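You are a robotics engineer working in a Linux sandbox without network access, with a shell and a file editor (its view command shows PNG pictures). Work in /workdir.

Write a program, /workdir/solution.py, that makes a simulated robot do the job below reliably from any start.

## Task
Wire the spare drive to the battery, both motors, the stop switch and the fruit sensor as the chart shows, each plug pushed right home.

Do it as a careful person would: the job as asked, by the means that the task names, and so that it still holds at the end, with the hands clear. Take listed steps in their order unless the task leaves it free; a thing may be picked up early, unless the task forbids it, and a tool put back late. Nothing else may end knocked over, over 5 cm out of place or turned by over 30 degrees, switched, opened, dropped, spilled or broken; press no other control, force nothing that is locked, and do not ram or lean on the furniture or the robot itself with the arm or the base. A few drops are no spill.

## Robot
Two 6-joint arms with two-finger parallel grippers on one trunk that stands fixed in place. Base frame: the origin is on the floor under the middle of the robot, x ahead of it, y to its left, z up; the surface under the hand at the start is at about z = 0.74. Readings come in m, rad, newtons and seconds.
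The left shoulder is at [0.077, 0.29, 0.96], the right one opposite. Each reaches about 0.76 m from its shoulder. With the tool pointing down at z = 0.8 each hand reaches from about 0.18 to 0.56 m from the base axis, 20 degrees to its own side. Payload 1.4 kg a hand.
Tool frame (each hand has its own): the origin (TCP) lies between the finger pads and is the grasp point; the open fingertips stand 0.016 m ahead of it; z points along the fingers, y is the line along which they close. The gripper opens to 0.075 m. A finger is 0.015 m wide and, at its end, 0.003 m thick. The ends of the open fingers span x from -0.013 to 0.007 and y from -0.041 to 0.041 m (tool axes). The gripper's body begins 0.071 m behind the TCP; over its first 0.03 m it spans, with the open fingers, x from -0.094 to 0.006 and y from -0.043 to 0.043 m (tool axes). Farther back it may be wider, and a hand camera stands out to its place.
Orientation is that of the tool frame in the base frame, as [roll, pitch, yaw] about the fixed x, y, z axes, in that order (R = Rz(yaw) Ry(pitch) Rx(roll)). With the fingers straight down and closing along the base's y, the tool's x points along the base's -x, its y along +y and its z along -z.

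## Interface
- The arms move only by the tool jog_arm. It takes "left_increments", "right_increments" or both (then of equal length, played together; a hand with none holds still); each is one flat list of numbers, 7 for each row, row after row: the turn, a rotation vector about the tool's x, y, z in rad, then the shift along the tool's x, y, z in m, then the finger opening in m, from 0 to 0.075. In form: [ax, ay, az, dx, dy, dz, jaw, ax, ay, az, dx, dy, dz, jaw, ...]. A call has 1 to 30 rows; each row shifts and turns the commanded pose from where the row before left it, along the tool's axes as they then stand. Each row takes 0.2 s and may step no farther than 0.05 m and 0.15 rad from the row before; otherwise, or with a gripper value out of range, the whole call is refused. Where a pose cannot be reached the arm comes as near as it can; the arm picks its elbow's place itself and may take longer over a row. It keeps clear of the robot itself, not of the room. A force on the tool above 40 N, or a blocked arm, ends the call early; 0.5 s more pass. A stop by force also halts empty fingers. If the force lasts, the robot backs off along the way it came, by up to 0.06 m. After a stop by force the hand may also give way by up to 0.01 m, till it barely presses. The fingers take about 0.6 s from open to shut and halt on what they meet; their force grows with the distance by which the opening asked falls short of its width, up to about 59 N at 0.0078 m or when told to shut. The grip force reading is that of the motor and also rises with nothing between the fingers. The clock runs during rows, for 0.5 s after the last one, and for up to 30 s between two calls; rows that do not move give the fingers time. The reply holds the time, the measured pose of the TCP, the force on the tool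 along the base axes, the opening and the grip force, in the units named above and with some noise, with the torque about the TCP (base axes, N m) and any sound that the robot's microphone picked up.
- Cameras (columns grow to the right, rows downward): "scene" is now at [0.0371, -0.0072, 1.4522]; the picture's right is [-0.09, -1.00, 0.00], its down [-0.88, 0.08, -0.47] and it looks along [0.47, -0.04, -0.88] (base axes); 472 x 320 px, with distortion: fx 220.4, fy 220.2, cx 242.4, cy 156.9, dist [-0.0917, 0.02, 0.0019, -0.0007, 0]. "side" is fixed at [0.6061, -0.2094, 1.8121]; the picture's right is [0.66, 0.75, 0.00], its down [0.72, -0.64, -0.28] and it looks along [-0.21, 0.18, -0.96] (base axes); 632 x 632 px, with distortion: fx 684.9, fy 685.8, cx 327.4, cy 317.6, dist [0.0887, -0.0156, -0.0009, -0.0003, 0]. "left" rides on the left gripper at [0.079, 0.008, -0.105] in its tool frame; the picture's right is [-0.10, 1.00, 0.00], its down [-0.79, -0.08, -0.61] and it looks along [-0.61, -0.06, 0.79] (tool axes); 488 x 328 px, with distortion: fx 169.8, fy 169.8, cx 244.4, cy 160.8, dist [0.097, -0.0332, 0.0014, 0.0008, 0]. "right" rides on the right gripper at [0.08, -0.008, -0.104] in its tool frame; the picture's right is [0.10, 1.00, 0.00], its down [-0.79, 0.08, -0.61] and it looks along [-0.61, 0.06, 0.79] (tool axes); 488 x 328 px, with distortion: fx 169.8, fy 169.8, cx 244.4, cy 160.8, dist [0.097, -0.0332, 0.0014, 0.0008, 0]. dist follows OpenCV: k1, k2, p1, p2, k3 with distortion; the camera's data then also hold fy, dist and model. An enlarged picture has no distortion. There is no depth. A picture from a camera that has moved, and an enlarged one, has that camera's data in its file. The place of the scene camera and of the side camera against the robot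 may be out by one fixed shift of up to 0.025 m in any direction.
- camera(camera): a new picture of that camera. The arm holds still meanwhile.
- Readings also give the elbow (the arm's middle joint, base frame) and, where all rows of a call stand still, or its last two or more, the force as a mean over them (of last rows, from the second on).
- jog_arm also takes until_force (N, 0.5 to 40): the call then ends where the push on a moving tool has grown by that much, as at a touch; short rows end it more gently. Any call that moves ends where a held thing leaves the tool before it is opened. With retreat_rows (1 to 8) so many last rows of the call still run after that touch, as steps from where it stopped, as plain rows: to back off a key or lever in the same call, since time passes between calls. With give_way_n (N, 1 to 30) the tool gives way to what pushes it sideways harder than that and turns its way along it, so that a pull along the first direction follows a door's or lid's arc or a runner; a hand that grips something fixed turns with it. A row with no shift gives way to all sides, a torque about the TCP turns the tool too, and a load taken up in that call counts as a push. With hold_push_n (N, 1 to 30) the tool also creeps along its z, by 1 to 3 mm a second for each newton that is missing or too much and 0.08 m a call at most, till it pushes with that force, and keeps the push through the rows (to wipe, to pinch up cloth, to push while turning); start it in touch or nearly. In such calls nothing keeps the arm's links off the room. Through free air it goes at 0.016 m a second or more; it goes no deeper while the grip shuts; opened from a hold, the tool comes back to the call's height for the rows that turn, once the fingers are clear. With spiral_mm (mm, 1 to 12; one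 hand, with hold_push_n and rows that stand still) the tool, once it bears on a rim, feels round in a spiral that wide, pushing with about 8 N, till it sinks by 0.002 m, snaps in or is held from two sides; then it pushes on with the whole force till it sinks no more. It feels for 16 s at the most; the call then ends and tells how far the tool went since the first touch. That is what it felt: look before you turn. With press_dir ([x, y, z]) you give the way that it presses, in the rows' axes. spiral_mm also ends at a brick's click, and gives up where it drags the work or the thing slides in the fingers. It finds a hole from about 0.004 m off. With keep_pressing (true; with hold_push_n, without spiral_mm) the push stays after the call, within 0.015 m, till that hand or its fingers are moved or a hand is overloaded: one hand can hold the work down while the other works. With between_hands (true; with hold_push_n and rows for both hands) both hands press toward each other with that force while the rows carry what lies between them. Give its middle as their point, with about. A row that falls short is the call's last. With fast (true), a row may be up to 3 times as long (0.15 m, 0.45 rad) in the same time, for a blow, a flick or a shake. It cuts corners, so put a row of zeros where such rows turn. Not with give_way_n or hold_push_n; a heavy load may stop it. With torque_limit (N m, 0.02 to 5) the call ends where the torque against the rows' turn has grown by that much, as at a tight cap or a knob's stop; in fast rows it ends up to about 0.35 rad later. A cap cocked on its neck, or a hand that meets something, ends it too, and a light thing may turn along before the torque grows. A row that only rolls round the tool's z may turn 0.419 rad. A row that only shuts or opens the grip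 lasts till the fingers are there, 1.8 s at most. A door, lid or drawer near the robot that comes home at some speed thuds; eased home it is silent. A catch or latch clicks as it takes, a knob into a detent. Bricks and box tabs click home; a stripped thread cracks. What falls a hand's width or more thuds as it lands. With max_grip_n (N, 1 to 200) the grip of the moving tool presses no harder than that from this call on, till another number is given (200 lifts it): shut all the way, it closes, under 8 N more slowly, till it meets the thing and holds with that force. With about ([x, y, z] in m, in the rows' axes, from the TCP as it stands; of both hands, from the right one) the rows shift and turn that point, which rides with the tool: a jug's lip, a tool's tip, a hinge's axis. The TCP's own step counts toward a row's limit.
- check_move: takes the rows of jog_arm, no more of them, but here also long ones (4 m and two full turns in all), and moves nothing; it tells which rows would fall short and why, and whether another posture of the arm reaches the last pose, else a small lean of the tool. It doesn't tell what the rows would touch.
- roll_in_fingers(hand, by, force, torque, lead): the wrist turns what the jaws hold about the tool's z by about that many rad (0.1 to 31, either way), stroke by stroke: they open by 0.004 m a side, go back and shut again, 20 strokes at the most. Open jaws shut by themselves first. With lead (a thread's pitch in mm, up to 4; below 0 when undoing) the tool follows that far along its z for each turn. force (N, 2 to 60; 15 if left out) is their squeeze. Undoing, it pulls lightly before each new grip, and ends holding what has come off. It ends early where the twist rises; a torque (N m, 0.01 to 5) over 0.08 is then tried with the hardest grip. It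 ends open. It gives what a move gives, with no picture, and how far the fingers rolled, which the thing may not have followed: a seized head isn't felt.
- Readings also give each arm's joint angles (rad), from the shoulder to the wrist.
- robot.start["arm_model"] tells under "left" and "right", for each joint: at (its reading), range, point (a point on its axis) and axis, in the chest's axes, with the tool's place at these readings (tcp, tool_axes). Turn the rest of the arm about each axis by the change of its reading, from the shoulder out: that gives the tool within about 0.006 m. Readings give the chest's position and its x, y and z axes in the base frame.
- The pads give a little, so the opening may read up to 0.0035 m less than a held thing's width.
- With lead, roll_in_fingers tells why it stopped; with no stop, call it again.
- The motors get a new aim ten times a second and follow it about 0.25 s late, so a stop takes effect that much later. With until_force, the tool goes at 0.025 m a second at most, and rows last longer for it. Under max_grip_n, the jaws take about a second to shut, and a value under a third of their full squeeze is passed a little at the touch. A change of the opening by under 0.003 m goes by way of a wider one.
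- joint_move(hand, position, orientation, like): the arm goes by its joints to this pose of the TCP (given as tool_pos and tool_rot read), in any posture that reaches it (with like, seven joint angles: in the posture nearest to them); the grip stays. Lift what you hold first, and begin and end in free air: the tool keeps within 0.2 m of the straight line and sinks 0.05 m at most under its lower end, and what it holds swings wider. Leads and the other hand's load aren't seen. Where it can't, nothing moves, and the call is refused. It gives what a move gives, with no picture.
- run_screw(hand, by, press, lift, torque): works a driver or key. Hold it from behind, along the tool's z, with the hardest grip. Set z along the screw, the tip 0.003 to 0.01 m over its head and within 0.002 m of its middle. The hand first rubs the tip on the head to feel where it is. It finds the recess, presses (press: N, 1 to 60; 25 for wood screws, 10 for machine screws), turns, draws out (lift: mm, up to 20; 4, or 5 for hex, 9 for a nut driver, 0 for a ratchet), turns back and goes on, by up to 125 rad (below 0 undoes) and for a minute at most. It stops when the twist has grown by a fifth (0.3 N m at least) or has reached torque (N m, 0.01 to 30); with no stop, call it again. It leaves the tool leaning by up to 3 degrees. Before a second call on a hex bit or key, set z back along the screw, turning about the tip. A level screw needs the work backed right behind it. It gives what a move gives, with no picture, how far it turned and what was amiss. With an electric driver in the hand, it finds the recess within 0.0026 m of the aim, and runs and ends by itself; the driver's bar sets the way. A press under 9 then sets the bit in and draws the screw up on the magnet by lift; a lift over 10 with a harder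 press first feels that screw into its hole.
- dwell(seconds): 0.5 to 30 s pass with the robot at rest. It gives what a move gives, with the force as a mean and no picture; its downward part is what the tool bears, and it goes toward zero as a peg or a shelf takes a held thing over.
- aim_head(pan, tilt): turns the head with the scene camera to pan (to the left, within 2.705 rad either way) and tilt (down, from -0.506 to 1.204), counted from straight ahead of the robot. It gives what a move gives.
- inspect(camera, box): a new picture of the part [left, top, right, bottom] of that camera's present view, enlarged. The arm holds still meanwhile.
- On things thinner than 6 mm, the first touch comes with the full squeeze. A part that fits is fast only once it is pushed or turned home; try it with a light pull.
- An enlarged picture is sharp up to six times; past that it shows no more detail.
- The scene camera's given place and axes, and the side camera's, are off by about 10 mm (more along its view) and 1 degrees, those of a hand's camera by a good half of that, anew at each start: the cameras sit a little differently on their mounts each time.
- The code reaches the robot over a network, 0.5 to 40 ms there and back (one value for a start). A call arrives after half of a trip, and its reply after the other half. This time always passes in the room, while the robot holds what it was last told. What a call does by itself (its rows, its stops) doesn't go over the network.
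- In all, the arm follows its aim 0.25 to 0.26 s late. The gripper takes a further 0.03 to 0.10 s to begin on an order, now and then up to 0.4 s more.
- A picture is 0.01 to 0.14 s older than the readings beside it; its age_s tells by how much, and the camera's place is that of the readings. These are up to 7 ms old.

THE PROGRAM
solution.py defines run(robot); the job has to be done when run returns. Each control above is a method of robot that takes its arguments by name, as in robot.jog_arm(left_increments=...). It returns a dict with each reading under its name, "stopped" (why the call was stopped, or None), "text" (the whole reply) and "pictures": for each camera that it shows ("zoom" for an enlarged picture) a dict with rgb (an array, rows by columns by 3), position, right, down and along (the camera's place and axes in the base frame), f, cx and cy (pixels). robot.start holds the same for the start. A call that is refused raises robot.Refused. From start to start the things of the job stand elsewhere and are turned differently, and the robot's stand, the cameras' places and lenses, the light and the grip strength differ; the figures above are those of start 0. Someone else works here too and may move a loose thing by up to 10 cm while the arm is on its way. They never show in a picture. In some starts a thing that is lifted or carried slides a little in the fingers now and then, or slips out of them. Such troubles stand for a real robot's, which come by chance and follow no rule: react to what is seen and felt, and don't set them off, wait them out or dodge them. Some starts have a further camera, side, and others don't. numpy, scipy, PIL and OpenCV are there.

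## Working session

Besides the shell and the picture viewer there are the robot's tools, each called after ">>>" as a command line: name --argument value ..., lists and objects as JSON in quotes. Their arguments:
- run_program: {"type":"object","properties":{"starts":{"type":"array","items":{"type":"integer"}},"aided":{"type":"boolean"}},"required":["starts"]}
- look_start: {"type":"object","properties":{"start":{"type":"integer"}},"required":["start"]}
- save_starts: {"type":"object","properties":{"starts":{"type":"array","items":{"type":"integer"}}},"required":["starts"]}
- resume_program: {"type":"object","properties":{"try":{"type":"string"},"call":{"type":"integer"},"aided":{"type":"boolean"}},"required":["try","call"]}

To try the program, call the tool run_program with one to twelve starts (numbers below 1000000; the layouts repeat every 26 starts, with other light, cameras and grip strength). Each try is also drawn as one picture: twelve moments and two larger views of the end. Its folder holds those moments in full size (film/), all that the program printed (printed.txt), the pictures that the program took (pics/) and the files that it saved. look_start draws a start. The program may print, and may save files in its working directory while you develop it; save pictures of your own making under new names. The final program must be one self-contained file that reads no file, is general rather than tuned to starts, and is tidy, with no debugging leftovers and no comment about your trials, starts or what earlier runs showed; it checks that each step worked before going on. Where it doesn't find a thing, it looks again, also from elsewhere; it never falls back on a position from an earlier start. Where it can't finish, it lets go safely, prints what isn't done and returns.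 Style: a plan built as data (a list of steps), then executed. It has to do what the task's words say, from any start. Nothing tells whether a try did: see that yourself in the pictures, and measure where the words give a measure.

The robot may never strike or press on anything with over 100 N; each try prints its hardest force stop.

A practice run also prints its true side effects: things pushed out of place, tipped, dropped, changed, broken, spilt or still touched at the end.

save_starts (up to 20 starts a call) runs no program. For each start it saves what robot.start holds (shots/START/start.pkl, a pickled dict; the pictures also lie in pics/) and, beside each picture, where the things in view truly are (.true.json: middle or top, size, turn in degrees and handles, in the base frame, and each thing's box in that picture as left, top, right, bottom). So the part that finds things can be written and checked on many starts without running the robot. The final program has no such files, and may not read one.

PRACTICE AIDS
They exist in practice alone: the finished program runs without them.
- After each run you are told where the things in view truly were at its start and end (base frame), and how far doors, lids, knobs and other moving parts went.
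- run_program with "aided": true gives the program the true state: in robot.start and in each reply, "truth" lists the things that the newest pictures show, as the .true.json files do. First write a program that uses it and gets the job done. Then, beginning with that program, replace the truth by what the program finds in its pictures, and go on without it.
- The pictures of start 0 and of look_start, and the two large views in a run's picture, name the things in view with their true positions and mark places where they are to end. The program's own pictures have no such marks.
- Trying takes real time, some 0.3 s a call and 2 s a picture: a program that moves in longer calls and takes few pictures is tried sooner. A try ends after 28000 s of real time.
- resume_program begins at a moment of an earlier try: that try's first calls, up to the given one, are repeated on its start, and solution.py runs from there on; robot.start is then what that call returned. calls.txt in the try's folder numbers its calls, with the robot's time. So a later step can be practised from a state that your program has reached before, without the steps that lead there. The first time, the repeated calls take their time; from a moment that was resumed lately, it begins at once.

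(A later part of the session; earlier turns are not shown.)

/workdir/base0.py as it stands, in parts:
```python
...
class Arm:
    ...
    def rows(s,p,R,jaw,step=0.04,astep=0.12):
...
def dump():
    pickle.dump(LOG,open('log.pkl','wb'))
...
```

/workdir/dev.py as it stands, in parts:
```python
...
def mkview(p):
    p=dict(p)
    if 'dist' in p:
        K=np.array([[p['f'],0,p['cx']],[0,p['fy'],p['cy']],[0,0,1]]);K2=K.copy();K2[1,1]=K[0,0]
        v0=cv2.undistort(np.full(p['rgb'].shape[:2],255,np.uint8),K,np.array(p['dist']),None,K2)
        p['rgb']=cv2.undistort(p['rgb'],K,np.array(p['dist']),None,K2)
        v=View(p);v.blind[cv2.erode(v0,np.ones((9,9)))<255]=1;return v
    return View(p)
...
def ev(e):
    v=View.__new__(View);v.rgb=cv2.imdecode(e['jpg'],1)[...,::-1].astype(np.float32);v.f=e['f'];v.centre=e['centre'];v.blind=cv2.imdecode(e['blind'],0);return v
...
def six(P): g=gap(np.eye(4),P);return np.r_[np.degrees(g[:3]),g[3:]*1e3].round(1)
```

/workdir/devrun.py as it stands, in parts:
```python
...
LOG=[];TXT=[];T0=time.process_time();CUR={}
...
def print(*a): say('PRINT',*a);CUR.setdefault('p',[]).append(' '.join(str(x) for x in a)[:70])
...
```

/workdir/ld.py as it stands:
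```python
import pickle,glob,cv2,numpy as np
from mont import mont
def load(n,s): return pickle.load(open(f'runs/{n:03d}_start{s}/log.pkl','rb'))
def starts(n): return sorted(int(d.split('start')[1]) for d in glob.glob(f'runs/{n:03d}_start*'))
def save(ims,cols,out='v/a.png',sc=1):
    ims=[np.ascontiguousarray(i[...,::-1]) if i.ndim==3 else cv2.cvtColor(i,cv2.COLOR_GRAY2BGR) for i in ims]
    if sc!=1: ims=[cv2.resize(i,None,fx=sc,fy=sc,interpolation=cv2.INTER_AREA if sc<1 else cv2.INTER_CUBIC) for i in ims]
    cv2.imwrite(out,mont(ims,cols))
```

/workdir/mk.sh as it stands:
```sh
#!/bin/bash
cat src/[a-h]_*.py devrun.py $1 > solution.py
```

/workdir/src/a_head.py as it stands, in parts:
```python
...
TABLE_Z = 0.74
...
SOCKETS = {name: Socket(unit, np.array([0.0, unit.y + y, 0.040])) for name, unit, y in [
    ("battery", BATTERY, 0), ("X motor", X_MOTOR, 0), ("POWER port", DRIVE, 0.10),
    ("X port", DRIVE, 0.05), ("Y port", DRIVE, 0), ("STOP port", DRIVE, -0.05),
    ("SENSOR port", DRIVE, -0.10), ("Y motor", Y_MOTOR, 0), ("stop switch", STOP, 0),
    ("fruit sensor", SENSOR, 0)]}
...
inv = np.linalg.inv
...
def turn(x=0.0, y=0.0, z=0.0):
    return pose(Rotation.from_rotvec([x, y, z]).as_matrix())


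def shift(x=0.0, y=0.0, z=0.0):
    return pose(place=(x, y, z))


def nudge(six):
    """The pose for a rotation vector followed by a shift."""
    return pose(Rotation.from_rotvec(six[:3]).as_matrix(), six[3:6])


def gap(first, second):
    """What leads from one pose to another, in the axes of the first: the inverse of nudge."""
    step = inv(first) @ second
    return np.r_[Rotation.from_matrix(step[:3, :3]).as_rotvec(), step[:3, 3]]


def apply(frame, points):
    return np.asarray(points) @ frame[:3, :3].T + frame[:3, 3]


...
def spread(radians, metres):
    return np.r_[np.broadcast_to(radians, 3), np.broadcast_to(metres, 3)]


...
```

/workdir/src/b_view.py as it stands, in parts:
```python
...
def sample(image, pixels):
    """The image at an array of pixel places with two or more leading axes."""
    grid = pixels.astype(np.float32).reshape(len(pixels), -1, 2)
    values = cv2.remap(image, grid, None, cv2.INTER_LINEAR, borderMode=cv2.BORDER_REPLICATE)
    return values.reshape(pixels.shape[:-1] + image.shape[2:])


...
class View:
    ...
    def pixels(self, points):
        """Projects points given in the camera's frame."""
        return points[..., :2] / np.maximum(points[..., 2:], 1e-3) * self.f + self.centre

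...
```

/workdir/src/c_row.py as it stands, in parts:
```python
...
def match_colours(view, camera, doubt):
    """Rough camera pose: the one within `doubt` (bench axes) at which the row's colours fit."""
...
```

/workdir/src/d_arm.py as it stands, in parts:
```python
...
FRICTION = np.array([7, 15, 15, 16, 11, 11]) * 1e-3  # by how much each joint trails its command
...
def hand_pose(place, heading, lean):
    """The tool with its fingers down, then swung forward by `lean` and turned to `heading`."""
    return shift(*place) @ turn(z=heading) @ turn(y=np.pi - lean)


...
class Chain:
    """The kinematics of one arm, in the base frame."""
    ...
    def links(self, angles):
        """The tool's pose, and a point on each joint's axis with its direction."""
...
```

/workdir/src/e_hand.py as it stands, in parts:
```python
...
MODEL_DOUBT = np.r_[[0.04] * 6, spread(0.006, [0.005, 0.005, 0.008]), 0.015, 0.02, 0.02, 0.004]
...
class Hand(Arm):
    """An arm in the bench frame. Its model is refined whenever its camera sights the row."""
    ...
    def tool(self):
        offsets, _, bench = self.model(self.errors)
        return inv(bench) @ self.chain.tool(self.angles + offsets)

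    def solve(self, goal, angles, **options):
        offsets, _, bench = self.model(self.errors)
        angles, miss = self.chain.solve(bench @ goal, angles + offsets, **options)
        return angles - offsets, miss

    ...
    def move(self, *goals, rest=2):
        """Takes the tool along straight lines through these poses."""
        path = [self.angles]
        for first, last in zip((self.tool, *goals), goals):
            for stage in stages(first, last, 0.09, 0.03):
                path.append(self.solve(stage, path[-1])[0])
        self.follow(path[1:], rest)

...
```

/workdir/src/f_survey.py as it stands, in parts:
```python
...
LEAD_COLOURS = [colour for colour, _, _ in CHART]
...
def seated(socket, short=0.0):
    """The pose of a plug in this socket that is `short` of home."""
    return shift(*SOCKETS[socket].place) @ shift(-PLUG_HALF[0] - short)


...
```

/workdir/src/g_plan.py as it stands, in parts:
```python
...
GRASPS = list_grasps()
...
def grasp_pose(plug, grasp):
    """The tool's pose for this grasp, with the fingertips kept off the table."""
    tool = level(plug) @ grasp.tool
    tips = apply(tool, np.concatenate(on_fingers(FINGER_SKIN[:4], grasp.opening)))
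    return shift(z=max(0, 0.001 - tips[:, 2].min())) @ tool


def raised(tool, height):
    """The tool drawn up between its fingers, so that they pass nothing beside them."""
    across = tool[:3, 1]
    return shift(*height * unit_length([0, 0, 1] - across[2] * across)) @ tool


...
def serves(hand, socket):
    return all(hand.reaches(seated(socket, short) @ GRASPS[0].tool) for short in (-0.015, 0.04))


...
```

```bash
cd /workdir && cat > t11.py <<'E'
from dev import *
for s in (0,3,7):
    L=load(19,s);mv=[e for e in L if e['k']=='mv'][0]['mv'];st=[e for e in L if e['k']=='start'][0]['start']
    for side in('left','right'):
        ch=Chain(st,side);M=[m for m in mv if m['side']==side]
        cmd=ch.tool(M[0]['a0']);rows=[]
        for m in M:
            cmd=cmd@inv(ch.tool(m['a0']+m['l0']))@ch.tool(m['cmds'][-1])
            q,miss=ch.solve(cmd,m['a1']);prev=m['cmds'][-2] if len(m['cmds'])>1 else m['a0']+m['l0']
            rows.append((m['a1']-m['a0'],q-m['a1'],m['cmds'][-1]-prev))
            if s==0 and side=='left' and 0<len(rows)<45: print(m['tag'],'d',(rows[-1][0]*1e3).round(0).astype(int),'lead',(rows[-1][1]*1e3).round(0).astype(int))
        d,l,dc=[np.array(x) for x in zip(*rows)]
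        print(s,side,' | '.join('%.0f±%.0f %.0f±%.0f'%tuple(1e3*f(l[(sg*d[:,j]>.004)&(sg*dc[:,j]>.003),j]) for sg in(1,-1) for f in(np.mean,np.std)) for j in range(6)))
E
python t11.py
```

```text
None d [-1658  -182   192     6    24 -1301] lead [ -4  16 -18  12  -2  -9]
cal d [ 1292   -83   770 -1377   104   904] lead [ 11   6  -9 -21  13   8]
cal d [ 624  391 -502  225  373  540] lead [  0  14 -20  20   8   4]
cal d [ 182  511 -800  369   88  179] lead [  6  24 -16  17  17  11]
cal d [   6 -104  283 -389 -600 -896] lead [ -8  -1 -20  11  -8  -6]
cal d [ 225  206 -394  158   32   49] lead [ -1  23 -16  15   7   7]
cal d [-123 -586 1128 -495  200  250] lead [ -9 -26   5 -15  11   4]
cal d [-465 -341  401   45 -660 -876] lead [ -6 -18  10  18 -10 -11]
cal d [ -93 -249  292 -203  413  574] lead [-586   70 -146  475  695 1144]
cal d [-1072   439  -558   439  -577  -892] lead [-2046  -887   731   498   -80  -464]
cal d [ 338  -95  142 -349  483  811] lead [-1227 -1191   635   590   415   474]
cal d [ 496  156 -270  754  852 1655] lead [-1021  -137   291   473  -241   525]
cal d [  417    98  -171  -454 -1106 -2074] lead [-1204   -65   163  -192   337   538]
cal d [ -99   11 -226  538  479  813] lead [-1227  -136   232    32    94   635]
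cal d [-308 -514  887 -753 -377 -634] lead [-615 -314  211  202  739 1003]
cal d [  31  451 -899  906  366  716] lead [-1213  -363   494    -8    59   648]
cal d [ -99 -397  823 -796  398  305] lead [-666 -141  100  929  164 1400]
cal d [  73 -116   76  -96 -266 -399] lead [-600 -132   25  782  490 1299]
far d [-385  185  -49 -154 -252 -296] lead [-764 -907  438  773  615  933]
('battery', 0) d [   0  112   52 -154    7   -1] lead [-627 -802  418  738  645 1110]
('battery', 1) d [  7  50 -62  -2   7  10] lead [-821 -777  481  549  564  901]
('battery', 2) d [ -3  21 -42  24  -3  -5] lead [-921 -807  523  470  508  787]
('battery', 3) d [  9  18 -22   5   3  15] lead [-945 -722  545  394  504  775]
('battery', 4) d [ -7  20 -36  32  -1 -11] lead [-1006  -735   580   332   474   714]
far d [   0 -225  104  124   -1   -5] lead [-671 -885  434  832  596 1061]
far d [459  61 -84  54 280 366] lead [-875 -148  108  567  389 1017]
('X motor', 0) d [   9  109   56 -144   18    8] lead [-826 -111  107  567  381 1084]
('X motor', 1) d [-20  38 -63 -19  -9 -22] lead [-926 -178  183  464  405  935]
('X motor', 2) d [-13  26 -33   8 -18 -10] lead [-952 -190  215  436  383  903]
('X motor', 3) d [ -7  23 -27  16   1  -8] lead [-975 -199  242  400  369  881]
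('X motor', 4) d [-11  15 -24   5  -7  -3] lead [-992 -209  266  369  366  851]
far d [  41 -199   87  132   26   39] lead [-846 -168  123  595  387 1057]
far d [ 284  159 -233  149  164  247] lead [-1082    27   -65   542   233   866]
('POWER port', 0) d [  12   82   58 -125    8    3] lead [-1056    40   -75   553   232   901]
('POWER port', 1) d [-32  23 -58 -15 -15 -30] lead [-1105   -13    -4   478   256   816]
('POWER port', 2) d [ -4  40 -40   5  -4  -9] lead [-1126   -22    19   467   231   794]
('POWER port', 3) d [-22  10 -16  12 -14 -17] lead [-1131   -43    49   439   234   782]
('POWER port', 4) d [-14  10 -20   3  -8 -11] lead [-1137   -54    69   422   238   769]
far d [  60 -161   85  111   33   59] lead [-1066     4   -57   565   234   889]
far d [ 118   95 -171  108   61  106] lead [-1177    84  -144   539   181   789]
('X port', 0) d [   3   84   61 -123    8    6] lead [-1156    76  -135   544   173   816]
('X port', 1) d [-29  18 -69  15 -18 -30] lead [-1188    45   -82   494   175   752]
('X port', 2) d [-18  25 -28   0  -7 -18] lead [-1202    19   -45   435   197   728]
('X port', 3) d [ -8  24 -21  -7  -3  -9] lead [-1215     5   -26   415   198   711]
0 left -934±443 -1015±479 | -96±316 -102±272 | -40±235 39±284 | 414±201 511±249 | 198±210 218±192 | 642±352 703±447
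0 right 1392±599 1537±471 | -11±345 -26±371 | 143±625 103±708 | -58±463 -125±465 | -224±207 -386±164 | -450±567 -622±226
3 left 1307±643 1492±558 | -270±344 -87±463 | 320±685 452±601 | -191±398 -175±484 | -343±251 -405±201 | -463±609 -621±295
3 right -1064±532 -1059±481 | -268±548 -166±444 | -4±338 89±480 | 472±255 519±265 | 164±232 236±201 | 526±431 673±471
7 left 5±3 -6±3 | 21±4 -20±4 | 13±4 -18±6 | 14±5 -18±5 | 13±3 -11±3 | 12±3 -10±3
7 right 4±3 -4±3 | 23±7 -18±4 | 10±6 -21±8 | 14±6 -14±5 | 13±3 -8±4 | 14±3 -10±3
```

```bash
cd /workdir && sed -i "s/if s==0 and side=='left' and 0<len(rows)<45/if s==7 and side=='left' and 17<len(rows)<75/; s/for s in (0,3,7)/for s in (7,)/" t11.py && python t11.py; python - <<'E'
import pickle
st=pickle.load(open('/workdir/shots/0/start.pkl','rb'))
print(st['arm_model']['left'])
E
```

```text
cal d [-102 -383  896 -897  372  303] lead [ -3 -19  14 -13  15  16]
cal d [  64 -112   85  -97 -266 -384] lead [  7 -17  16 -19 -11 -11]
far d [-445  178 -105  -76 -295 -344] lead [ -1  21 -21  15  -9  -8]
('battery', 0) d [   3   93   51 -124    7   -1] lead [ -4  18   6 -19   4 -12]
('battery', 1) d [  9  43 -70  14   1   1] lead [  7  22 -15  11   9  13]
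('battery', 2) d [  2  25 -42  21   2   1] lead [  9  20 -18  14  11  18]
('battery', 3) d [  9  16 -34  18   7  19] lead [  9  22 -14   7  12  11]
('battery', 4) d [  0  20 -27   8   1  -2] lead [  9  19 -15  10  11  -9]
far d [ -19 -183  116   66  -12  -19] lead [ -4 -15  11  20 -11  -9]
far d [396 -13   1  13 248 302] lead [  7  15 -12   9  15  13]
('X motor', 0) d [   5   81   57 -135   14    9] lead [  4  18  15 -26   7   7]
('X motor', 1) d [ -9  47 -68   7  -8 -11] lead [ -7  17  -6   5 -11  -9]
('X motor', 2) d [ -5  21 -35  11  -7  -5] lead [ -9  19 -16  14 -12  -8]
('X motor', 3) d [ -8  23 -30  16  -3   0] lead [ -8  20 -16  14 -12 -12]
('X motor', 4) d [ -3  16 -26   9  -6  -2] lead [ -4  21 -18  16  -7 -13]
far d [  18 -181  108   83   14   12] lead [  6 -16  14  13  10   9]
far d [ 287   91 -160  107  174  225] lead [ 5 15 -9  7 15 13]
('POWER port', 0) d [   4   79   57 -128   12   11] lead [  8  14  16 -23  11  11]
('POWER port', 1) d [-20  26 -56  12 -13 -16] lead [ -8  19 -14  13 -12 -14]
('POWER port', 2) d [ -5  44 -40   2 -14 -14] lead [ -6  17 -23  25  -4  -6]
('POWER port', 3) d [-14  12 -38  27   2 -10] lead [ -6  15 -18  21  -6  -8]
('POWER port', 4) d [ -5  13 -26  10  -2   0] lead [ -9  15 -18  22 -16  -8]
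far d [  34 -161   99   78   12   32] lead [  8 -22  17  18  13   9]
far d [ 134   53 -108   83   81  103] lead [  1  24 -22  16  11  12]
('X port', 0) d [  -3   91   44 -123    3    5] lead [ -7  14  12 -16   8  11]
('X port', 1) d [-21  26 -71  23 -14 -18] lead [ -4  17 -12  18  -8  -8]
('X port', 2) d [-19  23 -28   1 -10 -15] lead [ -2  19 -20  24  -8  -7]
('X port', 3) d [ -2  25 -35  18  -3  -7] lead [ -7  19 -16  14  -9  -6]
('X port', 4) d [-10  11 -30  18  -3  -7] lead [ -6  17 -11   9 -11  -8]
far d [  51 -150   99   72   25   44] lead [  3 -18  20   7   9  12]
far d [ 105   78 -150  105   51   97] lead [ 3 19 -8  2 16  9]
('Y port', 0) d [   5   70   58 -112   14   10] lead [  9  20  11 -24  15   9]
('Y port', 1) d [-24  27 -62  -7  -9 -23] lead [ -5  23  -8 -21 -13 -14]
('Y port', 2) d [-18  21 -35  22 -21 -24] lead [ -2  26 -14   4  -6  -9]
('Y port', 3) d [ -6  23 -28   2  -2  -6] lead [ -7  24 -19   9  -5 -12]
('Y port', 4) d [-13   9 -31   9  -6 -13] lead [ -5  24 -16  12 -10  -8]
far d [  53 -128  103   57   26   45] lead [  6 -20   9  19  13  16]
far d [  92   85 -206  135   50   92] lead [  3  22 -11  12  15  16]
('STOP port', 0) d [   5   69   62 -102   11   12] lead [  6  17   9 -19   9  12]
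('STOP port', 1) d [-31  19 -48   1 -14 -26] lead [ -2  28 -27  18 -11  -9]
('STOP port', 2) d [-13  32 -54  19 -11 -17] lead [ -5  25 -21  14 -12  -9]
('STOP port', 3) d [ -9  15 -30  14  -5  -8] lead [ -7  23 -20  11 -14 -11]
('STOP port', 4) d [ -5  20 -35  11  -5  -7] lead [ -7  23 -20  13 -14 -11]
far d [  54 -125  108   45   19   46] lead [  1 -21   9  21  14  11]
far d [  75  101 -235  152   39   69] lead [  1  23 -20  14  19  16]
('SENSOR port', 0) d [  3  65  42 -85  15  21] lead [  6  14  20 -24  12   9]
('SENSOR port', 1) d [-25  27 -41  -9  -7 -27] lead [ -5  23 -19 -16 -14 -10]
('SENSOR port', 2) d [-16  20 -47  15 -20 -20] lead [ -7  23 -18  12 -13 -10]
('SENSOR port', 3) d [-11  14 -33  15  -9 -12] lead [ -6  23 -16  14  -9  -9]
('SENSOR port', 4) d [ -7  16 -29  12   3  -8] lead [ -5  29 -26  18   7  -7]
far d [  56 -106   97   51   14   52] lead [  1 -25  20  10  17  11]
far d [-1973  -752   263   985  -508 -1482] lead [-10  15 -21   9  11 -14]
7 left 5±3 -6±3 | 21±4 -20±4 | 13±4 -18±6 | 14±5 -18±5 | 13±3 -11±3 | 12±3 -10±3
7 right 4±3 -4±3 | 23±7 -18±4 | 10±6 -21±8 | 14±6 -14±5 | 13±3 -8±4 | 14±3 -10±3
{'at': [0.54507, 0.27384, 0.0, 1.46067, 1.39801, 1.55998, 0.53756], 'range': [[-2.58309, 3.01942], [-1.53589, 2.05949], [0.0, 0.0], [0.03491, 3.05433], [-1.53589, 1.53589], [0.03491, 3.10669], [-2.05949, 2.05949]], 'point': [[0.06, 0.3, -0.0409], [0.0771, 0.2896, 0.0], [0.0771, 0.2896, 0.0], [0.1381, 0.2526, 0.2542], [0.3532, 0.1222, 0.2734], [0.3876, 0.1014, 0.1998], [0.3539, 0.1213, 0.1641]], 'axis': [[0.0, 0.0, -1.0], [0.5185, 0.855, 0.0], [0.0, 0.0, 0.0], [0.5185, 0.855, 0.0], [0.5185, 0.855, 0.0], [0.855, -0.5185, 0.0091], [-0.0022, 0.0139, 0.9999]], 'slides': [False, False, False, False, False, False, False], 'tcp': [0.3101, 0.1199, 0.033], 'tool_axes':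 [[-1.0, 0.0077, -0.0023], [0.0077, 0.9999, -0.0139], [0.0022, -0.0139, -0.9999]]}
```

```bash
cd /workdir && cat > t12.py <<'E'
from dev import *
L=load(18,0)
st=pickle.load(open('shots/0/start.pkl','rb'))
class RB: start=st
H={s:Hand(RB,s) for s in('left','right')}
hs=[e for e in L if e['k']=='hands'][0]
for h,er in zip(H.values(),hs['errors']): h.rough_bench=hs['bench'];h.errors=er
h=H['left']
for z in(.07,.03,.016,0):
  T=raised(grasp_pose(shift(-.2162,-.323,.0158)@turn(z=np.radians(-94.4)),GRASPS[0]),z)
  q,m=h.solve(T,h.chain.rest);tool,piv,ax=h.chain.links(q);J=np.vstack([np.cross(ax,tool[:3,3]-piv).T,.2*ax.T])
  print(q,m,np.linalg.svd(J)[1][-1],piv[2:4].round(3).tolist())
for n in SOCKETS:
  for h in H.values():
    if serves(h,n):
      q,m=h.solve(seated(n)@GRASPS[0].tool,h.chain.rest);tool,piv,ax=h.chain.links(q);J=np.vstack([np.cross(ax,tool[:3,3]-piv).T,.2*ax.T]);print(n,h.side,q.round(2),np.linalg.svd(J)[1][-1].round(3))
E
python t12.py; sed -n '1158,1170p' runs/018_start0/calls.txt; ls runs/018_start0/film
```

```text
[ 1.21    1.4403  0.1474  0.8734  1.3114 -0.3185] 0.004110423120838749 0.0063898105259590195 [[0.16, 0.036, 0.994], [0.246, -0.194, 1.05]]
[ 1.2099  1.435   0.3129  0.7194  1.3108 -0.3199] 1.7722219172431731e-06 0.005052763989178869 [[0.16, 0.036, 0.996], [0.248, -0.199, 1.012]]
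[ 1.2099  1.4283  0.3821  0.657   1.3108 -0.3199] 2.4777567828989954e-06 0.00980087946822948 [[0.159, 0.037, 0.997], [0.249, -0.199, 0.998]]
[ 1.2099  1.4417  0.4183  0.6074  1.3108 -0.3199] 2.256943113133299e-06 0.012326298190526623 [[0.16, 0.036, 0.994], [0.249, -0.2, 0.982]]
battery left [-0.06  0.4   2.32 -0.31  1.55 -0.02] 0.083
X motor left [ 0.31  0.44  2.25 -0.25  1.78  0.27] 0.081
POWER port left [ 0.56  0.55  2.04 -0.1   1.94  0.47] 0.078
POWER port right [0.91 0.98 1.21 0.41 2.1  0.75] 0.053
X port left [0.67 0.63 1.89 0.01 2.   0.57] 0.074
X port right [0.85 0.83 1.5  0.23 2.07 0.69] 0.063
Y port left [0.76 0.73 1.7  0.14 2.04 0.65] 0.069
Y port right [0.77 0.71 1.73 0.09 2.04 0.61] 0.07
STOP port left [0.83 0.85 1.46 0.28 2.08 0.72] 0.062
STOP port right [ 0.68  0.61  1.92 -0.04  1.99  0.53] 0.075
SENSOR port left [0.9  1.01 1.17 0.46 2.12 0.79] 0.051
SENSOR port right [ 0.58  0.52  2.08 -0.15  1.93  0.43] 0.078
Y motor right [ 0.32  0.41  2.3  -0.3   1.77  0.22] 0.081
stop switch right [ 0.01  0.36  2.38 -0.37  1.58 -0.02] 0.082
fruit sensor right [-0.28  0.39  2.32 -0.32  1.4  -0.24] 0.082
1158 936.7 s inspect
1159 943.8 s jog_arm
1160 945.1 s jog_arm
1161 945.1 s inspect
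1162 946.5 s jog_arm
1163 947.6 s jog_arm
1164 947.7 s inspect
1165 948.9 s jog_arm
1166 950.0 s jog_arm
1167 951.3 s jog_arm
1168 957.9 s jog_arm
1169 959.2 s jog_arm
1170 959.2 s inspect
00_0s.png
01_58s.png
02_106s.png
03_188s.png
04_294s.png
05_451s.png
06_656s.png
07_808s.png
08_996s.png
09_1291s.png
10_1590s.png
11_1917s.png
```

```bash
cd /workdir && cat >> dev.py <<'E'
def topview(e,k=1.3):
    X=np.arange(0.06,-0.28,-0.001/k);Y=np.arange(0.6,-0.6,-0.001/k);im=np.zeros((len(X),len(Y),3),np.uint8)
    vs=[ev(v) for v in e['views']]
    for v,cols in zip(vs[::-1],np.array_split(np.arange(len(Y)),len(vs))):
        P=np.stack(np.broadcast_arrays(X[:,None],Y[cols][None],0.008),-1);im[:,cols]=sample(v.rgb,v.pixels(apply(inv(e['place']),P)))
    px=lambda p:(int((0.6-p[1])*1000*k),int((0.06-p[0])*1000*k))
    for c,P,cov in e['loose']:
        q=apply(P,[(.015,.011,0),(.028,0,0),(.015,-.011,0),(-.015,-.011,0),(-.015,.011,0)]);cv2.polylines(im,[np.array([px(p) for p in q])],True,(255,0,255),1)
    cv2.putText(im,str(e['n']),(5,20),0,.7,(255,255,255),2)
    return im
E
cat > sv.py <<'E'
from dev import *
import sys
L=load(int(sys.argv[1]),int(sys.argv[2]));S=[e for e in L if e['k']=='survey']
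ns=[int(a) for a in sys.argv[3:]]
S=[min(S,key=lambda e:abs(e['n']-n)) for n in ns] if ns else S
for e in S[-1:]: print(e['n'],[(c,six(P).round().tolist(),(cov*1e3).round().tolist()) for c,P,cov in e['loose']])
save([topview(e,1.3 if len(S)<5 else .65) for e in S],1 if len(S)<5 else 2)
E
python sv.py 18 0 286 425 328
```

```text
329 [('green', [-10.0, -11.0, 86.0, -45.0, 465.0, 7.0], []), ('white', [-3.0, -3.0, -91.0, -124.0, -449.0, 7.0], []), ('white', [-2.0, -0.0, 89.0, -118.0, 18.0, 8.0], [-28.0, -26.0, -24.0]), ('green', [8.0, 34.0, 136.0, -100.0, -621.0, 9.0], []), ('yellow', [-6.0, -5.0, -146.0, -49.0, 606.0, 8.0], [-42.0, -40.0, -38.0, -36.0, -34.0, -32.0, -30.0, -28.0, -26.0, -24.0, -22.0, -12.0, -10.0, -8.0, -6.0, -4.0])]
```

View /workdir/v/a.png

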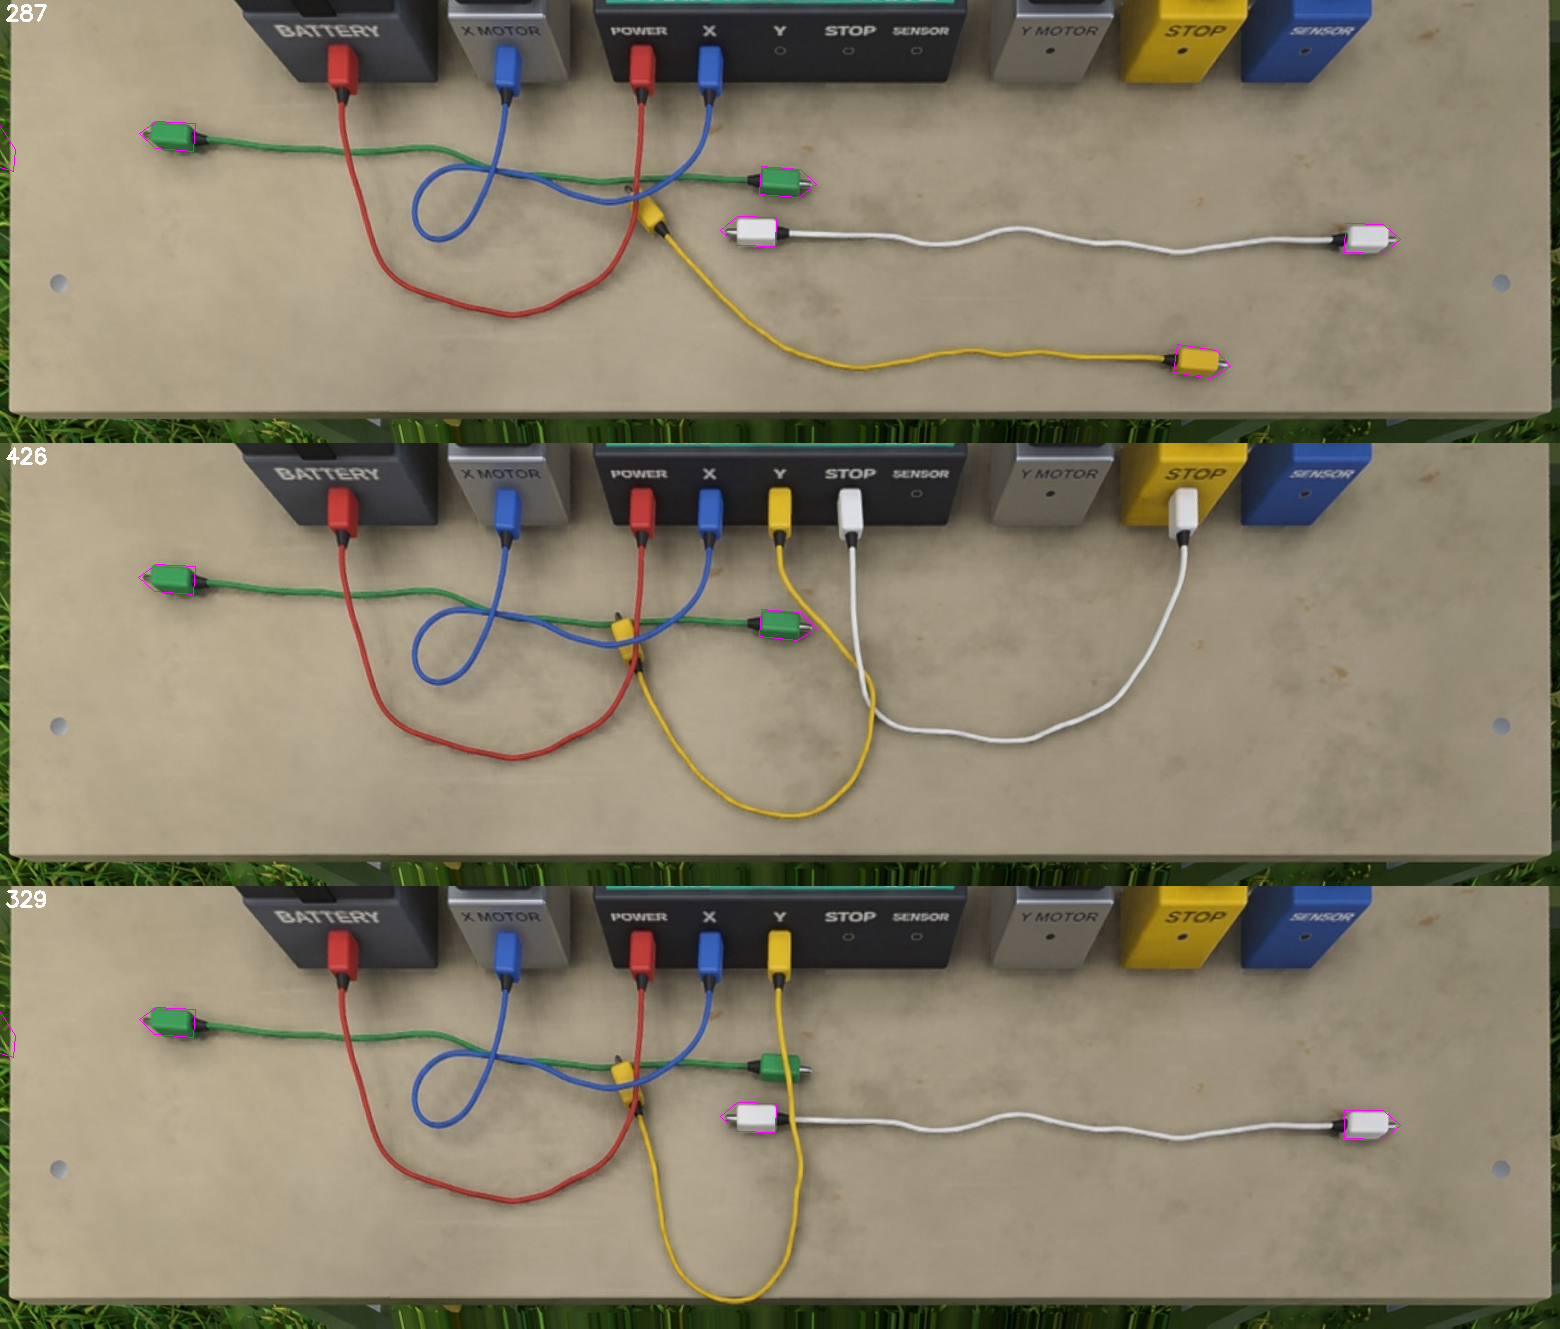

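```bash
cd /workdir && ls shots/0 shots/0/pics | head -30; python - <<'E'
import pickle
d=pickle.load(open('t2.pkl','rb'));print(type(d),len(d)); 
k=list(d)[0] if isinstance(d,dict) else 0;print(k,str(d[k])[:600])
E
cat t2.py | head -30
```

```text
shots/0:
pics
start.pkl

shots/0/pics:
000_left.json
000_left.png
000_left.true.json
000_right.json
000_right.png
000_right.true.json
000_scene.json
000_scene.png
000_scene.true.json
000_side.json
000_side.png
000_side.true.json
<class 'dict'> 8
(0, 'left') [{'T': array([[ 0.09710239,  0.26598608,  0.95907379, -0.20485304],
       [ 0.99288561, -0.09261199, -0.07484102,  0.33229434],
       [ 0.06891506,  0.95951781, -0.27308659,  0.16222328],
       [ 0.        ,  0.        ,  0.        ,  1.        ]]), 'T0': array([[ 0.08151973,  0.24754635,  0.96544049, -0.19673221],
       [ 0.99476875, -0.08003897, -0.06347354,  0.30913112],
       [ 0.06156022,  0.96556438, -0.25277613,  0.158     ],
       [ 0.        ,  0.        ,  0.        ,  1.        ]]), 'n': 6, 'q': array([-0.07386537,  0.00359771,  2.40894341,  0.070366  ,  1.52567391,
       -0.
from dev import *
out={}
for s in starts(9):
    L=load(9,s);st=L[0]['start']
    B=[e for e in L if e['name']=='bench'][0]['B'];B=shift(*B[:2,3],.74)
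    H=[e for e in L if e['name'].startswith('hand')];ims=[]
    for a,z in zip(H[::2],H[1::2]):
        side=a['cam'];ch=Chain(st,side)
        vs=[View(a['pic']),View(z['pic'])];tool=toolpose(a['state'],side);mount=inv(tool)@vs[0].told_pose
        for v in vs: maskfingers(v,.075,mount)
        T0=inv(B)@vs[0].told_pose
        prev=[o for o in out.get((s,side),[]) if o['n']>=2]
        if prev:
            o=prev[-1];G=pose((o['T']@inv(o['T0'])@T0)[:3,:3],T0[:3,3]+o['T'][:3,3]-o['T0'][:3,3])
        else: G=T0
        T=match_colours(vs[0],G,spread(.04,[.012,.015,.004]))
        T,n=locate_camera(vs,T,G,spread(.04,[.015,.02,.01]),SOCKETS,WIDE_SEARCH)
        q=ch.solve(tool,np.array(a['state'][side+'_joint angles'])[JOINTS])[0]
        out.setdefault((s,side),[]).append(dict(T=T,T0=T0,n=len(n),q=q,mount=mount,B=B))
        if s==0: print('  ',side,len(n),rdeg(T,T0),((T[:3,3]-T0[:3,3])*1e3).round(1))
        ims.append(drawrow(vs[0],T))
    if s==0: save(ims[:16],4)
pickle.dump(out,open('t2.pkl','wb'))
print({k:[o['n'] for o in v] for k,v in out.items()})
```

```bash
cd /workdir && cat > t13.py <<'E'
from dev import *
import json
out={}
for s in range(26):
    st=pickle.load(open(f'shots/{s}/start.pkl','rb'));v=mkview(st['pictures']['scene'])
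    guess=shift(-0.53,0,-TABLE_Z)@v.told_pose
    P=match_colours(v,guess,np.array([5,5,20,40,70,10])*1e-3)
    B=v.told_pose@inv(P);pl={}
    for f in glob.glob(f'shots/{s}/pics/*.true.json'):
        t=json.load(open(f));t=t if isinstance(t,list) else t.get('things',t)
        for th in t:
            n=th.get('name','')
            if n.endswith(' plug'): pl.setdefault(n[:-5],set()).add(tuple(np.round(th['middle'],3)))
    out[s]=(B[:2,3],pl)
    print('%2d row %.2f %5.2f'%(s,*B[:2,3]),' | '.join(c[0]+' '+' '.join('%4d,%4d'%tuple((np.array(p[:2])-B[:2,3])*1000) for p in sorted(pl.get(c,[]),key=lambda p:-p[1])) for c in LEAD_COLOURS))
pickle.dump(out,open('lay.pkl','wb'))
E
python t13.py
```

```text
Traceback (most recent call last):
  File "/workdir/t13.py", line 13, in <module>
    if n.endswith(' plug'): pl.setdefault(n[:-5],set()).add(tuple(np.round(th['middle'],3)))
                                                                           ~~^^^^^^^^^^
KeyError: 'middle'
```

```bash
cd /workdir && head -c 700 shots/0/pics/000_scene.true.json
```

```text
{"time_s": 0.0, "things": [{"name": "red lead", "centre": [0.282, 0.125, 0.743], "corners": [[0.292, 0.335, 0.748], [0.272, -0.085, 0.748], [0.272, -0.085, 0.748], [0.292, 0.335, 0.748]], "top_z": 0.748, "box": [126, 194, 254, 204]}, {"name": "red plug", "centre": [0.293, 0.357, 0.748], "size": [0.016, 0.016, 0.05], "yaw": 135.0, "tilt": 90, "foot_top_z": [0.74, 0.756], "box": [111, 197, 126, 203]}, {"name": "red plug", "centre": [0.271, -0.108, 0.748], "size": [0.016, 0.016, 0.05], "yaw": 51.0, "tilt": 90, "foot_top_z": [0.74, 0.756], "box": [254, 192, 270, 198]}, {"name": "blue lead", "centre": [0.432, -0.202, 0.743], "corners": [[0.449, 0.008, 0.748], [0.416, -0.411, 0.748], [0.416, -0.41
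```

```bash
cd /workdir && sed -i "s/th\['middle'\]/th['centre']/" t13.py && python t13.py
```

```text
 0 row 0.48  0.02 r -186, 332 -208,-132 | b  -28,   5  -65,-458 | y -175, 122 -213,-341 | w -113,  -6 -119,-472 | g  -40, 440  -75, -24
 1 row 0.48  0.12 r -117, 156 -221,-296 | b -108, -83 -130,-548 | y -193,-113 -211,-578 | w -102,-165 -119,-631 | g  -64, 194  -69,-270
 2 row 0.49 -0.10 r -147, 426 -220, -33 | b  -66,  81  -58,-383 | y -194,  50 -193,-414 | w -124,  25 -131,-440 | g  -45, 403  -91, -59
 3 row 0.50 -0.11 r  -43, 436 -163, -13 | b  -50,  47  -51,-417 | y -176, 118 -195,-346 | w  -78, 114  -95,-351 | g -109, 379 -100, -86
 4 row 0.50  0.09 r -100, 108 -181,-349 | b  -74,  -8  -62,-473 | y -129,-188 -172,-651 | w   -1,-123    3,-588 | g   12, 268   11,-197
 5 row 0.55  0.01 r -185, 384 -216, -79 | b  -63,  60  -41,-404 | y -179,  61 -208,-403 | w -120,  29 -120,-435 | g  -14, 432  -39, -30
 6 row 0.44  0.08 r   32, 166   58,-295 | b   11, -64   36,-526 | y  -80, -38  -66,-503 | w  -25,-120  -12,-586 | g   71, 279   15,-176
 7 row 0.51  0.02 r -146, 393 -173, -71 | b  -21,  71    4,-392 | y -144, 134 -142,-331 | w  -72,  59 -125,-402 | g  -40, 353 -117,-103
 8 row 0.55 -0.00 r  -65, 343  -88,-121 | b  -54,   6  -46,-459 | y -184,  21 -219,-443 | w -123,  23 -114,-441 | g -106, 453 -140,  -9
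 9 row 0.50 -0.04 r -211, 494 -216,  28 | b  -81, 253  -75,-207 | y -235, 155 -193,-307 | w  -77, 150  -93,-306 | g -113, 408 -151, -55
10 row 0.53 -0.06 r -162, 411 -133, -53 | b  -27,  91  -49,-373 | y -183,  -8 -115,-469 | w  -98,  89 -158,-371 | g  -75, 453  -65, -11
11 row 0.53  0.01 r -186, 333 -217,-131 | b  -57,  49  -59,-415 | y -181, 102 -187,-363 | w -119, 124 -114,-340 | g  -75, 329 -130,-132
12 row 0.54 -0.04 r -110, 360  -37, -86 | b  -72, 156  -57,-308 | y -209,  51 -164,-412 | w -127, 107 -130,-358 | g  -56, 468  -21,  16
13 row 0.49  0.01 r -159, 437 -144, -27 | b  -55,  26  -63,-439 | y -181, -50  -90,-506 | w  -69, 114 -101,-349 | g  -81, 385 -116, -78
14 row 0.51 -0.04 r -198, 467 -172,   2 | b -136, 318   16,-116 | y  -94,  76    8,-376 | w  -34, 207 -104,-250 | g  -92, 453 -118,  -9
15 row 0.54  0.11 r -141, 319 -144,-141 | b -189, 161  -74,-287 | y -171, -40 -147,-504 | w  -53,  59 -117,-401 | g  -39, 413  -38, -51
16 row 0.55 -0.03 r -133, 361 -164,-103 | b  -69,  60  -63,-404 | y -216,  11 -234,-453 | w -133,  -2 -174,-466 | g -117, 427  -89, -37
17 row 0.52 -0.04 r -208, 467 -107,  14 | b  -29, 138  -12,-326 | y  -50, 244  -57,-221 | w -138, 248 -134,-217 | g -102, 495 -196,  42
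18 row 0.54  0.01 r -145, 280 -211,-178 | b  -40,  92  -86,-370 | y -195, 102 -214,-362 | w -117,  20  -51,-440 | g -110, 359  -80,-104
19 row 0.51 -0.11 r -184, 360 -232,-102 | b  -71,  40  -86,-425 | y -192,  21 -215,-438 | w -241,  58 -159,-399 | g -108, 404 -102, -61
20 row 0.50 -0.04 r -229, 358 -158,-101 | b  -63,  36  -52,-428 | y -120, 115 -178,-344 | w -131,  12 -153,-452 | g  -92, 392 -216, -54
21 row 0.47 -0.15 r -114, 555  -25, 100 | b   19, 198   59,-265 | y -112, 345  -98,-119 | w -143, 233  -36,-217 | g  -40, 605  -33, 139
22 row 0.53  0.00 r -135, 403 -124, -61 | b  -51,  74  -16,-390 | y -157,  73 -176,-390 | w -221, 112 -126,-319 | g  -65, 409  -59, -55
23 row 0.49 -0.08 r -213, 388 -150, -72 | b  -46, 160  -88,-303 | y -212,   0 -164,-462 | w -132,  20  -88,-443 | g -112, 396  -83, -67
24 row 0.48  0.14 r -113, 116 -212,-337 | b  -19, -70  -47,-535 | y -219,-121 -152,-580 | w  -90, -15  -92,-479 | g -173, 217  -66,-235
25 row 0.46 -0.18 r  -96, 546 -118,  85 | b   -1, 259  -34,-205 | y -160, 324 -141,-140 | w  -23, 333  -69,-129 | g  -66, 616 -174, 166
```

```bash
cd /workdir && cat > t14.py <<'E'
from dev import *
def lever(ch,ang):
    tool,piv,ax=ch.links(ang)
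    return -np.cross(ax,apply(tool,[0,0,-0.09])-piv)[:,2]
sets=[]
for s in (0,3,7):
    L=load(19,s);st=[e for e in L if e['k']=='start'][0]['start'];cal=[e for e in L if e['k']=='mv'][0]['cal']
    for hh in [e for e in L if e['k']=='hand']:
        ch=Chain(st,hh['side']);C=[c for c in cal if c['side']==hh['side'] and c['n']>=3]
        sets.append((s,hh,ch,C,[lever(ch,c['angles']) for c in C]))
def errs(S,x,g):
    s,hh,ch,C,tau=S
    b=hh['bench']@turn(z=x[12])@shift(*x[13:16]);m=hh['mount']@nudge(x[6:12])
    return np.array([gap(b@c['cam']@inv(m),ch.tool(c['angles']+x[:6]+g[:6]*t-g[6:]*np.clip(c['lead']/FRICTION*1.5,-1,1))) for c,t in zip(C,tau)])
G=np.r_[[.1]*6,[.003]*6]
def res(u): return np.r_[u,np.concatenate([(errs(S,u[12+16*i:28+16*i]*MODEL_DOUBT,u[:12]*G)/spread(.004,.001)).ravel() for i,S in enumerate(sets)])]
r=least_squares(res,np.zeros(12+16*len(sets)),loss='soft_l1',f_scale=2,max_nfev=10)
g=r.x[:12]*G;print(g[:6],g[6:]*1e3)
for i,S in enumerate(sets):
    x=r.x[12+16*i:28+16*i]*MODEL_DOUBT;e=errs(S,x,g);print(S[0],np.degrees(e[:,:3].std(0)).round(2),(e[:,3:].std(0)*1e3).round(1),(abs(e[:,3:]).max()*1e3).round(1),np.degrees(x[:9]).round(1),(x[9:12]*1e3).round(1),x[12:].round(4))
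print([(c['look'],c['n']) for c in cal if c['side']=='left'])
E
time python t14.py
```

```text
[0.     0.0285 0.0211 0.0424 0.0037 0.0016] [ 2.6558  0.5006 -0.6078 -0.8285  1.5347  0.2426]
0 [0.3  0.25 0.16] [1.1 0.7 0.5] 2.7 [-0.7 -0.2 -0.5  1.5 -0.9 -1.7  0.1  0.1  0.1] [1.6 3.6 3.8] [ 0.0009  0.0087 -0.0171 -0.0019]
0 [0.36 0.42 0.26] [0.8 0.5 0.7] 1.4 [ 0.3 -0.7  0.7  3.3 -0.1  1.4  0.   0.   0. ] [0.9 5.5 5.4] [ 0.0017 -0.0071 -0.0163 -0.0026]
3 [0.15 0.21 0.14] [0.9 0.5 0.6] 1.8 [-0.1 -0.4 -0.6  0.2 -0.5 -1.4  0.1 -0.   0. ] [-1.2  1.   1.1] [-0.0008 -0.0128  0.0149 -0.0007]
3 [0.2  0.32 0.17] [0.7 0.6 0.5] 1.7 [-0.1 -0.6  0.7  1.4 -0.1  0.7  0.   0.1 -0. ] [ 5.3  1.2 -7. ] [-0.0057 -0.0243  0.0142 -0.0012]
7 [0.29 0.27 0.2 ] [1.  0.6 0.7] 3.4 [-0.5 -0.3 -0.5  0.9 -1.4  4.3  0.2  0.  -0.1] [-2.2  3.   4.7] [ 0.0021 -0.0023 -0.0117 -0.0012]
7 [0.22 0.36 0.27] [0.8 0.6 0.6] 1.6 [-0.  -0.9  0.4  1.2  0.  -1.  -0.   0.  -0. ] [-0.6  1.7  7.8] [ 0.0007 -0.0087 -0.009  -0.0004]
[((-0.07, 0.25, 0.125, 0, 40), 7), ((-0.07, 0.05, 0.125, 0, 40), 9), ((-0.05, -0.1, 0.1, 0, 40), 7), ((-0.1, -0.15, 0.1, -60, 40), 3), ((-0.2, -0.25, 0.09, -70, 40), 2), ((-0.2, -0.05, 0.08, -45, 40), 4), ((-0.2, 0.1, 0.08, -80, 40), 5), ((-0.2, 0.15, 0.08, 60, 40), 4), ((-0.2, 0.4, 0.08, 70, 40), 1), ((-0.1, 0.45, 0.08, -30, 40), 6), ((-0.06, 0.38, 0.09, 0, 40), 5), ((-0.1, 0.3, 0.08, 70, 40), 1), ((-0.12, 0.0, 0.1, -80, 40), 4), ((-0.1, 0.1, 0.12, -20, 15), 4), ((-0.15, 0.2, 0.1, -45, 40), 3), ((-0.08, 0.2, 0.14, 0, 10), 6), ((-0.12, 0.3, 0.1, 30, 40), 4), ((-0.13, 0.25, 0.11, 0, 40), 8)]
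real	0m9.392s
user	0m10.343s
sys	0m0.044s
```

```bash
cd /workdir && cat > t15.py <<'E'
from dev import *
sets=[]
for s in (0,3,7):
    L=load(19,s);mv=[e for e in L if e['k']=='mv'][0]['mv'];st=[e for e in L if e['k']=='start'][0]['start']
    for side in('left','right'):
        ch=Chain(st,side);M=[m for m in mv if m['side']==side]
        cmd=ch.tool(M[0]['a0']);rows=[]
        for m in M:
            cmd=cmd@inv(ch.tool(m['a0']+m['l0']))@ch.tool(m['cmds'][-1])
            q,miss=ch.solve(cmd,m['a1']);prev=m['cmds'][-2] if len(m['cmds'])>1 else m['a0']+m['l0']
            dc=m['cmds'][-1]-prev;d=m['a1']-m['a0']
            if abs(q-m['a1']).max()>.08: q=m['a1']+np.sign(dc)*FRICTION;cmd=ch.tool(q);print('glitch',s,side,len(rows),m['a1'].round(2),m['cmds'][-1].round(2))
            tool,piv,ax=ch.links(m['a1']);J=np.cross(ax,apply(tool,[-.02,0,.03])-piv).T
            sl=(abs(d)>.003)&(np.sign(d)==np.sign(dc))
            rows.append((np.sign(d)*sl,q-m['a1'],J,isinstance(m['tag'],tuple) and m['tag'][1]))
        sets.append(rows)
        S,l=np.array([r[0] for r in rows]),np.array([r[1] for r in rows])
        print(s,side,np.array([(l[S[:,j]>0,j].mean()-l[S[:,j]<0,j].mean())/2 for j in range(6)])*1e3)
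F0=np.array([5.5,17,14,16,11,11])*1e-3
for g,a in [(1,0),(.6,0),(.4,0),(.25,0),(.6,.1),(.4,.1),(.25,.1),(.4,.2),(.25,.2),(.15,.1)]:
    E={1:[],2:[],3:[],4:[]}
    for rows in sets:
        o=np.zeros(6);F=F0.copy()
        for s,l,J,k in rows:
            inn=(l-o-s*F)*abs(s)
            if k: E[k].append(J@inn)
            o+=g*inn;F+=a*s*inn
    print(g,a,[(np.sqrt((np.array(v)**2).mean(0))*1e3).round(1).tolist() for v in E.values()])
E
python t15.py
```

```text
glitch 0 left 8 [ 0.53 -0.16  2.83 -0.26  1.53 -0.04] [-0.05 -0.09  2.69  0.21  2.24  1.1 ]
0 left [ 6.0647 20.4694 11.7647 14.8451 11.152   7.5369]
glitch 0 right 6 [ 1.1   0.35  2.25 -0.18  1.75  0.2 ] [ 1.08  0.28  2.33 -0.23  1.78  0.22]
glitch 0 right 8 [ 0.67 -0.15  2.81 -0.3   1.5  -0.1 ] [0.85 0.29 2.24 0.83 2.21 1.99]
glitch 0 right 9 [ 0.67 -0.15  2.81 -0.3   1.5  -0.1 ] [-0.28 -0.15  2.73  0.04  2.13  0.81]
0 right [ 4.7416 17.4232 14.1054 14.6191 14.6976  7.6149]
glitch 3 left 8 [ 0.62 -0.09  2.77 -0.23  1.48 -0.09] [0.8  0.32 2.2  0.87 2.24 1.97]
glitch 3 left 9 [ 0.62 -0.09  2.77 -0.23  1.48 -0.09] [-0.22 -0.06  2.67  0.12  2.17  0.91]
glitch 3 left 49 [0.98 0.88 1.39 0.44 2.15 0.88] [0.97 0.9  1.36 0.46 2.13 0.87]
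3 left [ 5.1701 19.3602 14.1126 12.6866 13.3799  9.6007]
glitch 3 right 8 [ 0.46 -0.22  2.86 -0.24  1.46 -0.14] [-0.09 -0.12  2.69  0.21  2.21  1.03]
3 right [ 3.8122 17.2692 13.7646 16.0726 15.1061  7.6579]
7 left [ 5.4502 20.0543 15.5031 15.8115 11.2712 10.8312]
7 right [ 4.189  20.7451 15.173  13.9751 10.1719 12.0035]
1 0 [[3.3, 2.4, 3.6], [1.9, 2.0, 1.3], [1.4, 1.1, 1.3], [1.4, 1.4, 1.2]]
0.6 0 [[3.0, 2.0, 2.8], [1.3, 1.6, 1.6], [1.3, 0.9, 1.3], [1.2, 1.4, 1.2]]
0.4 0 [[2.8, 1.9, 2.4], [1.3, 1.5, 1.9], [1.3, 1.0, 1.5], [1.3, 1.6, 1.4]]
0.25 0 [[2.7, 1.9, 2.4], [1.4, 1.5, 2.2], [1.3, 1.1, 1.7], [1.4, 2.0, 1.7]]
0.6 0.1 [[3.2, 2.0, 3.1], [1.4, 1.9, 1.7], [1.3, 1.2, 1.4], [1.1, 1.3, 1.1]]
0.4 0.1 [[2.9, 1.7, 2.5], [1.3, 1.8, 1.8], [1.3, 1.2, 1.5], [1.2, 1.5, 1.2]]
0.25 0.1 [[2.8, 1.8, 2.3], [1.3, 1.7, 2.0], [1.3, 1.3, 1.6], [1.3, 1.8, 1.4]]
0.4 0.2 [[3.1, 1.8, 2.8], [1.4, 1.8, 1.8], [1.3, 1.3, 1.5], [1.2, 1.4, 1.2]]
0.25 0.2 [[3.0, 1.8, 2.5], [1.4, 1.7, 2.0], [1.3, 1.4, 1.6], [1.3, 1.7, 1.4]]
0.15 0.1 [[2.8, 2.0, 2.4], [1.5, 1.8, 2.2], [1.3, 1.5, 1.8], [1.4, 2.2, 1.7]]
```

```bash
cd /workdir && cat > exp10.py <<'E'

def _run(robot):
    h=Hand(robot,'left');R=[]
    h.move(hand_pose((0.4,0.29,0.86),0,0.7))
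    cur=h.chain.tool(h.angles+h.lead)
    for x in (0.24,0.28,0.32,0.36):
        for y in (0.0,0.1,0.2,0.3,0.4,0.5):
            for hd in (-120,-90,-60,-30,0,30,60,90,120):
              for z in (0.76,0.86):
                T=hand_pose((x,y,z),np.radians(hd),np.radians(40))
                q,miss=h.chain.solve(T,h.chain.rest)
                if miss>1e-3: R.append((x,y,z,hd,q,None));continue
                if q[2]<2.35: R.append((x,y,z,hd,q,'skip'));continue
                r=robot.check_move(left_increments=[float(v) for v in (*gap(cur,T),0.03)])
                R.append((x,y,z,hd,q,r['text']))
    LOG.append(dict(k='chk',R=R,last={k:v for k,v in r.items() if k!='pictures'}))
E
./mk.sh exp10.py
```

```text
(no output)
```

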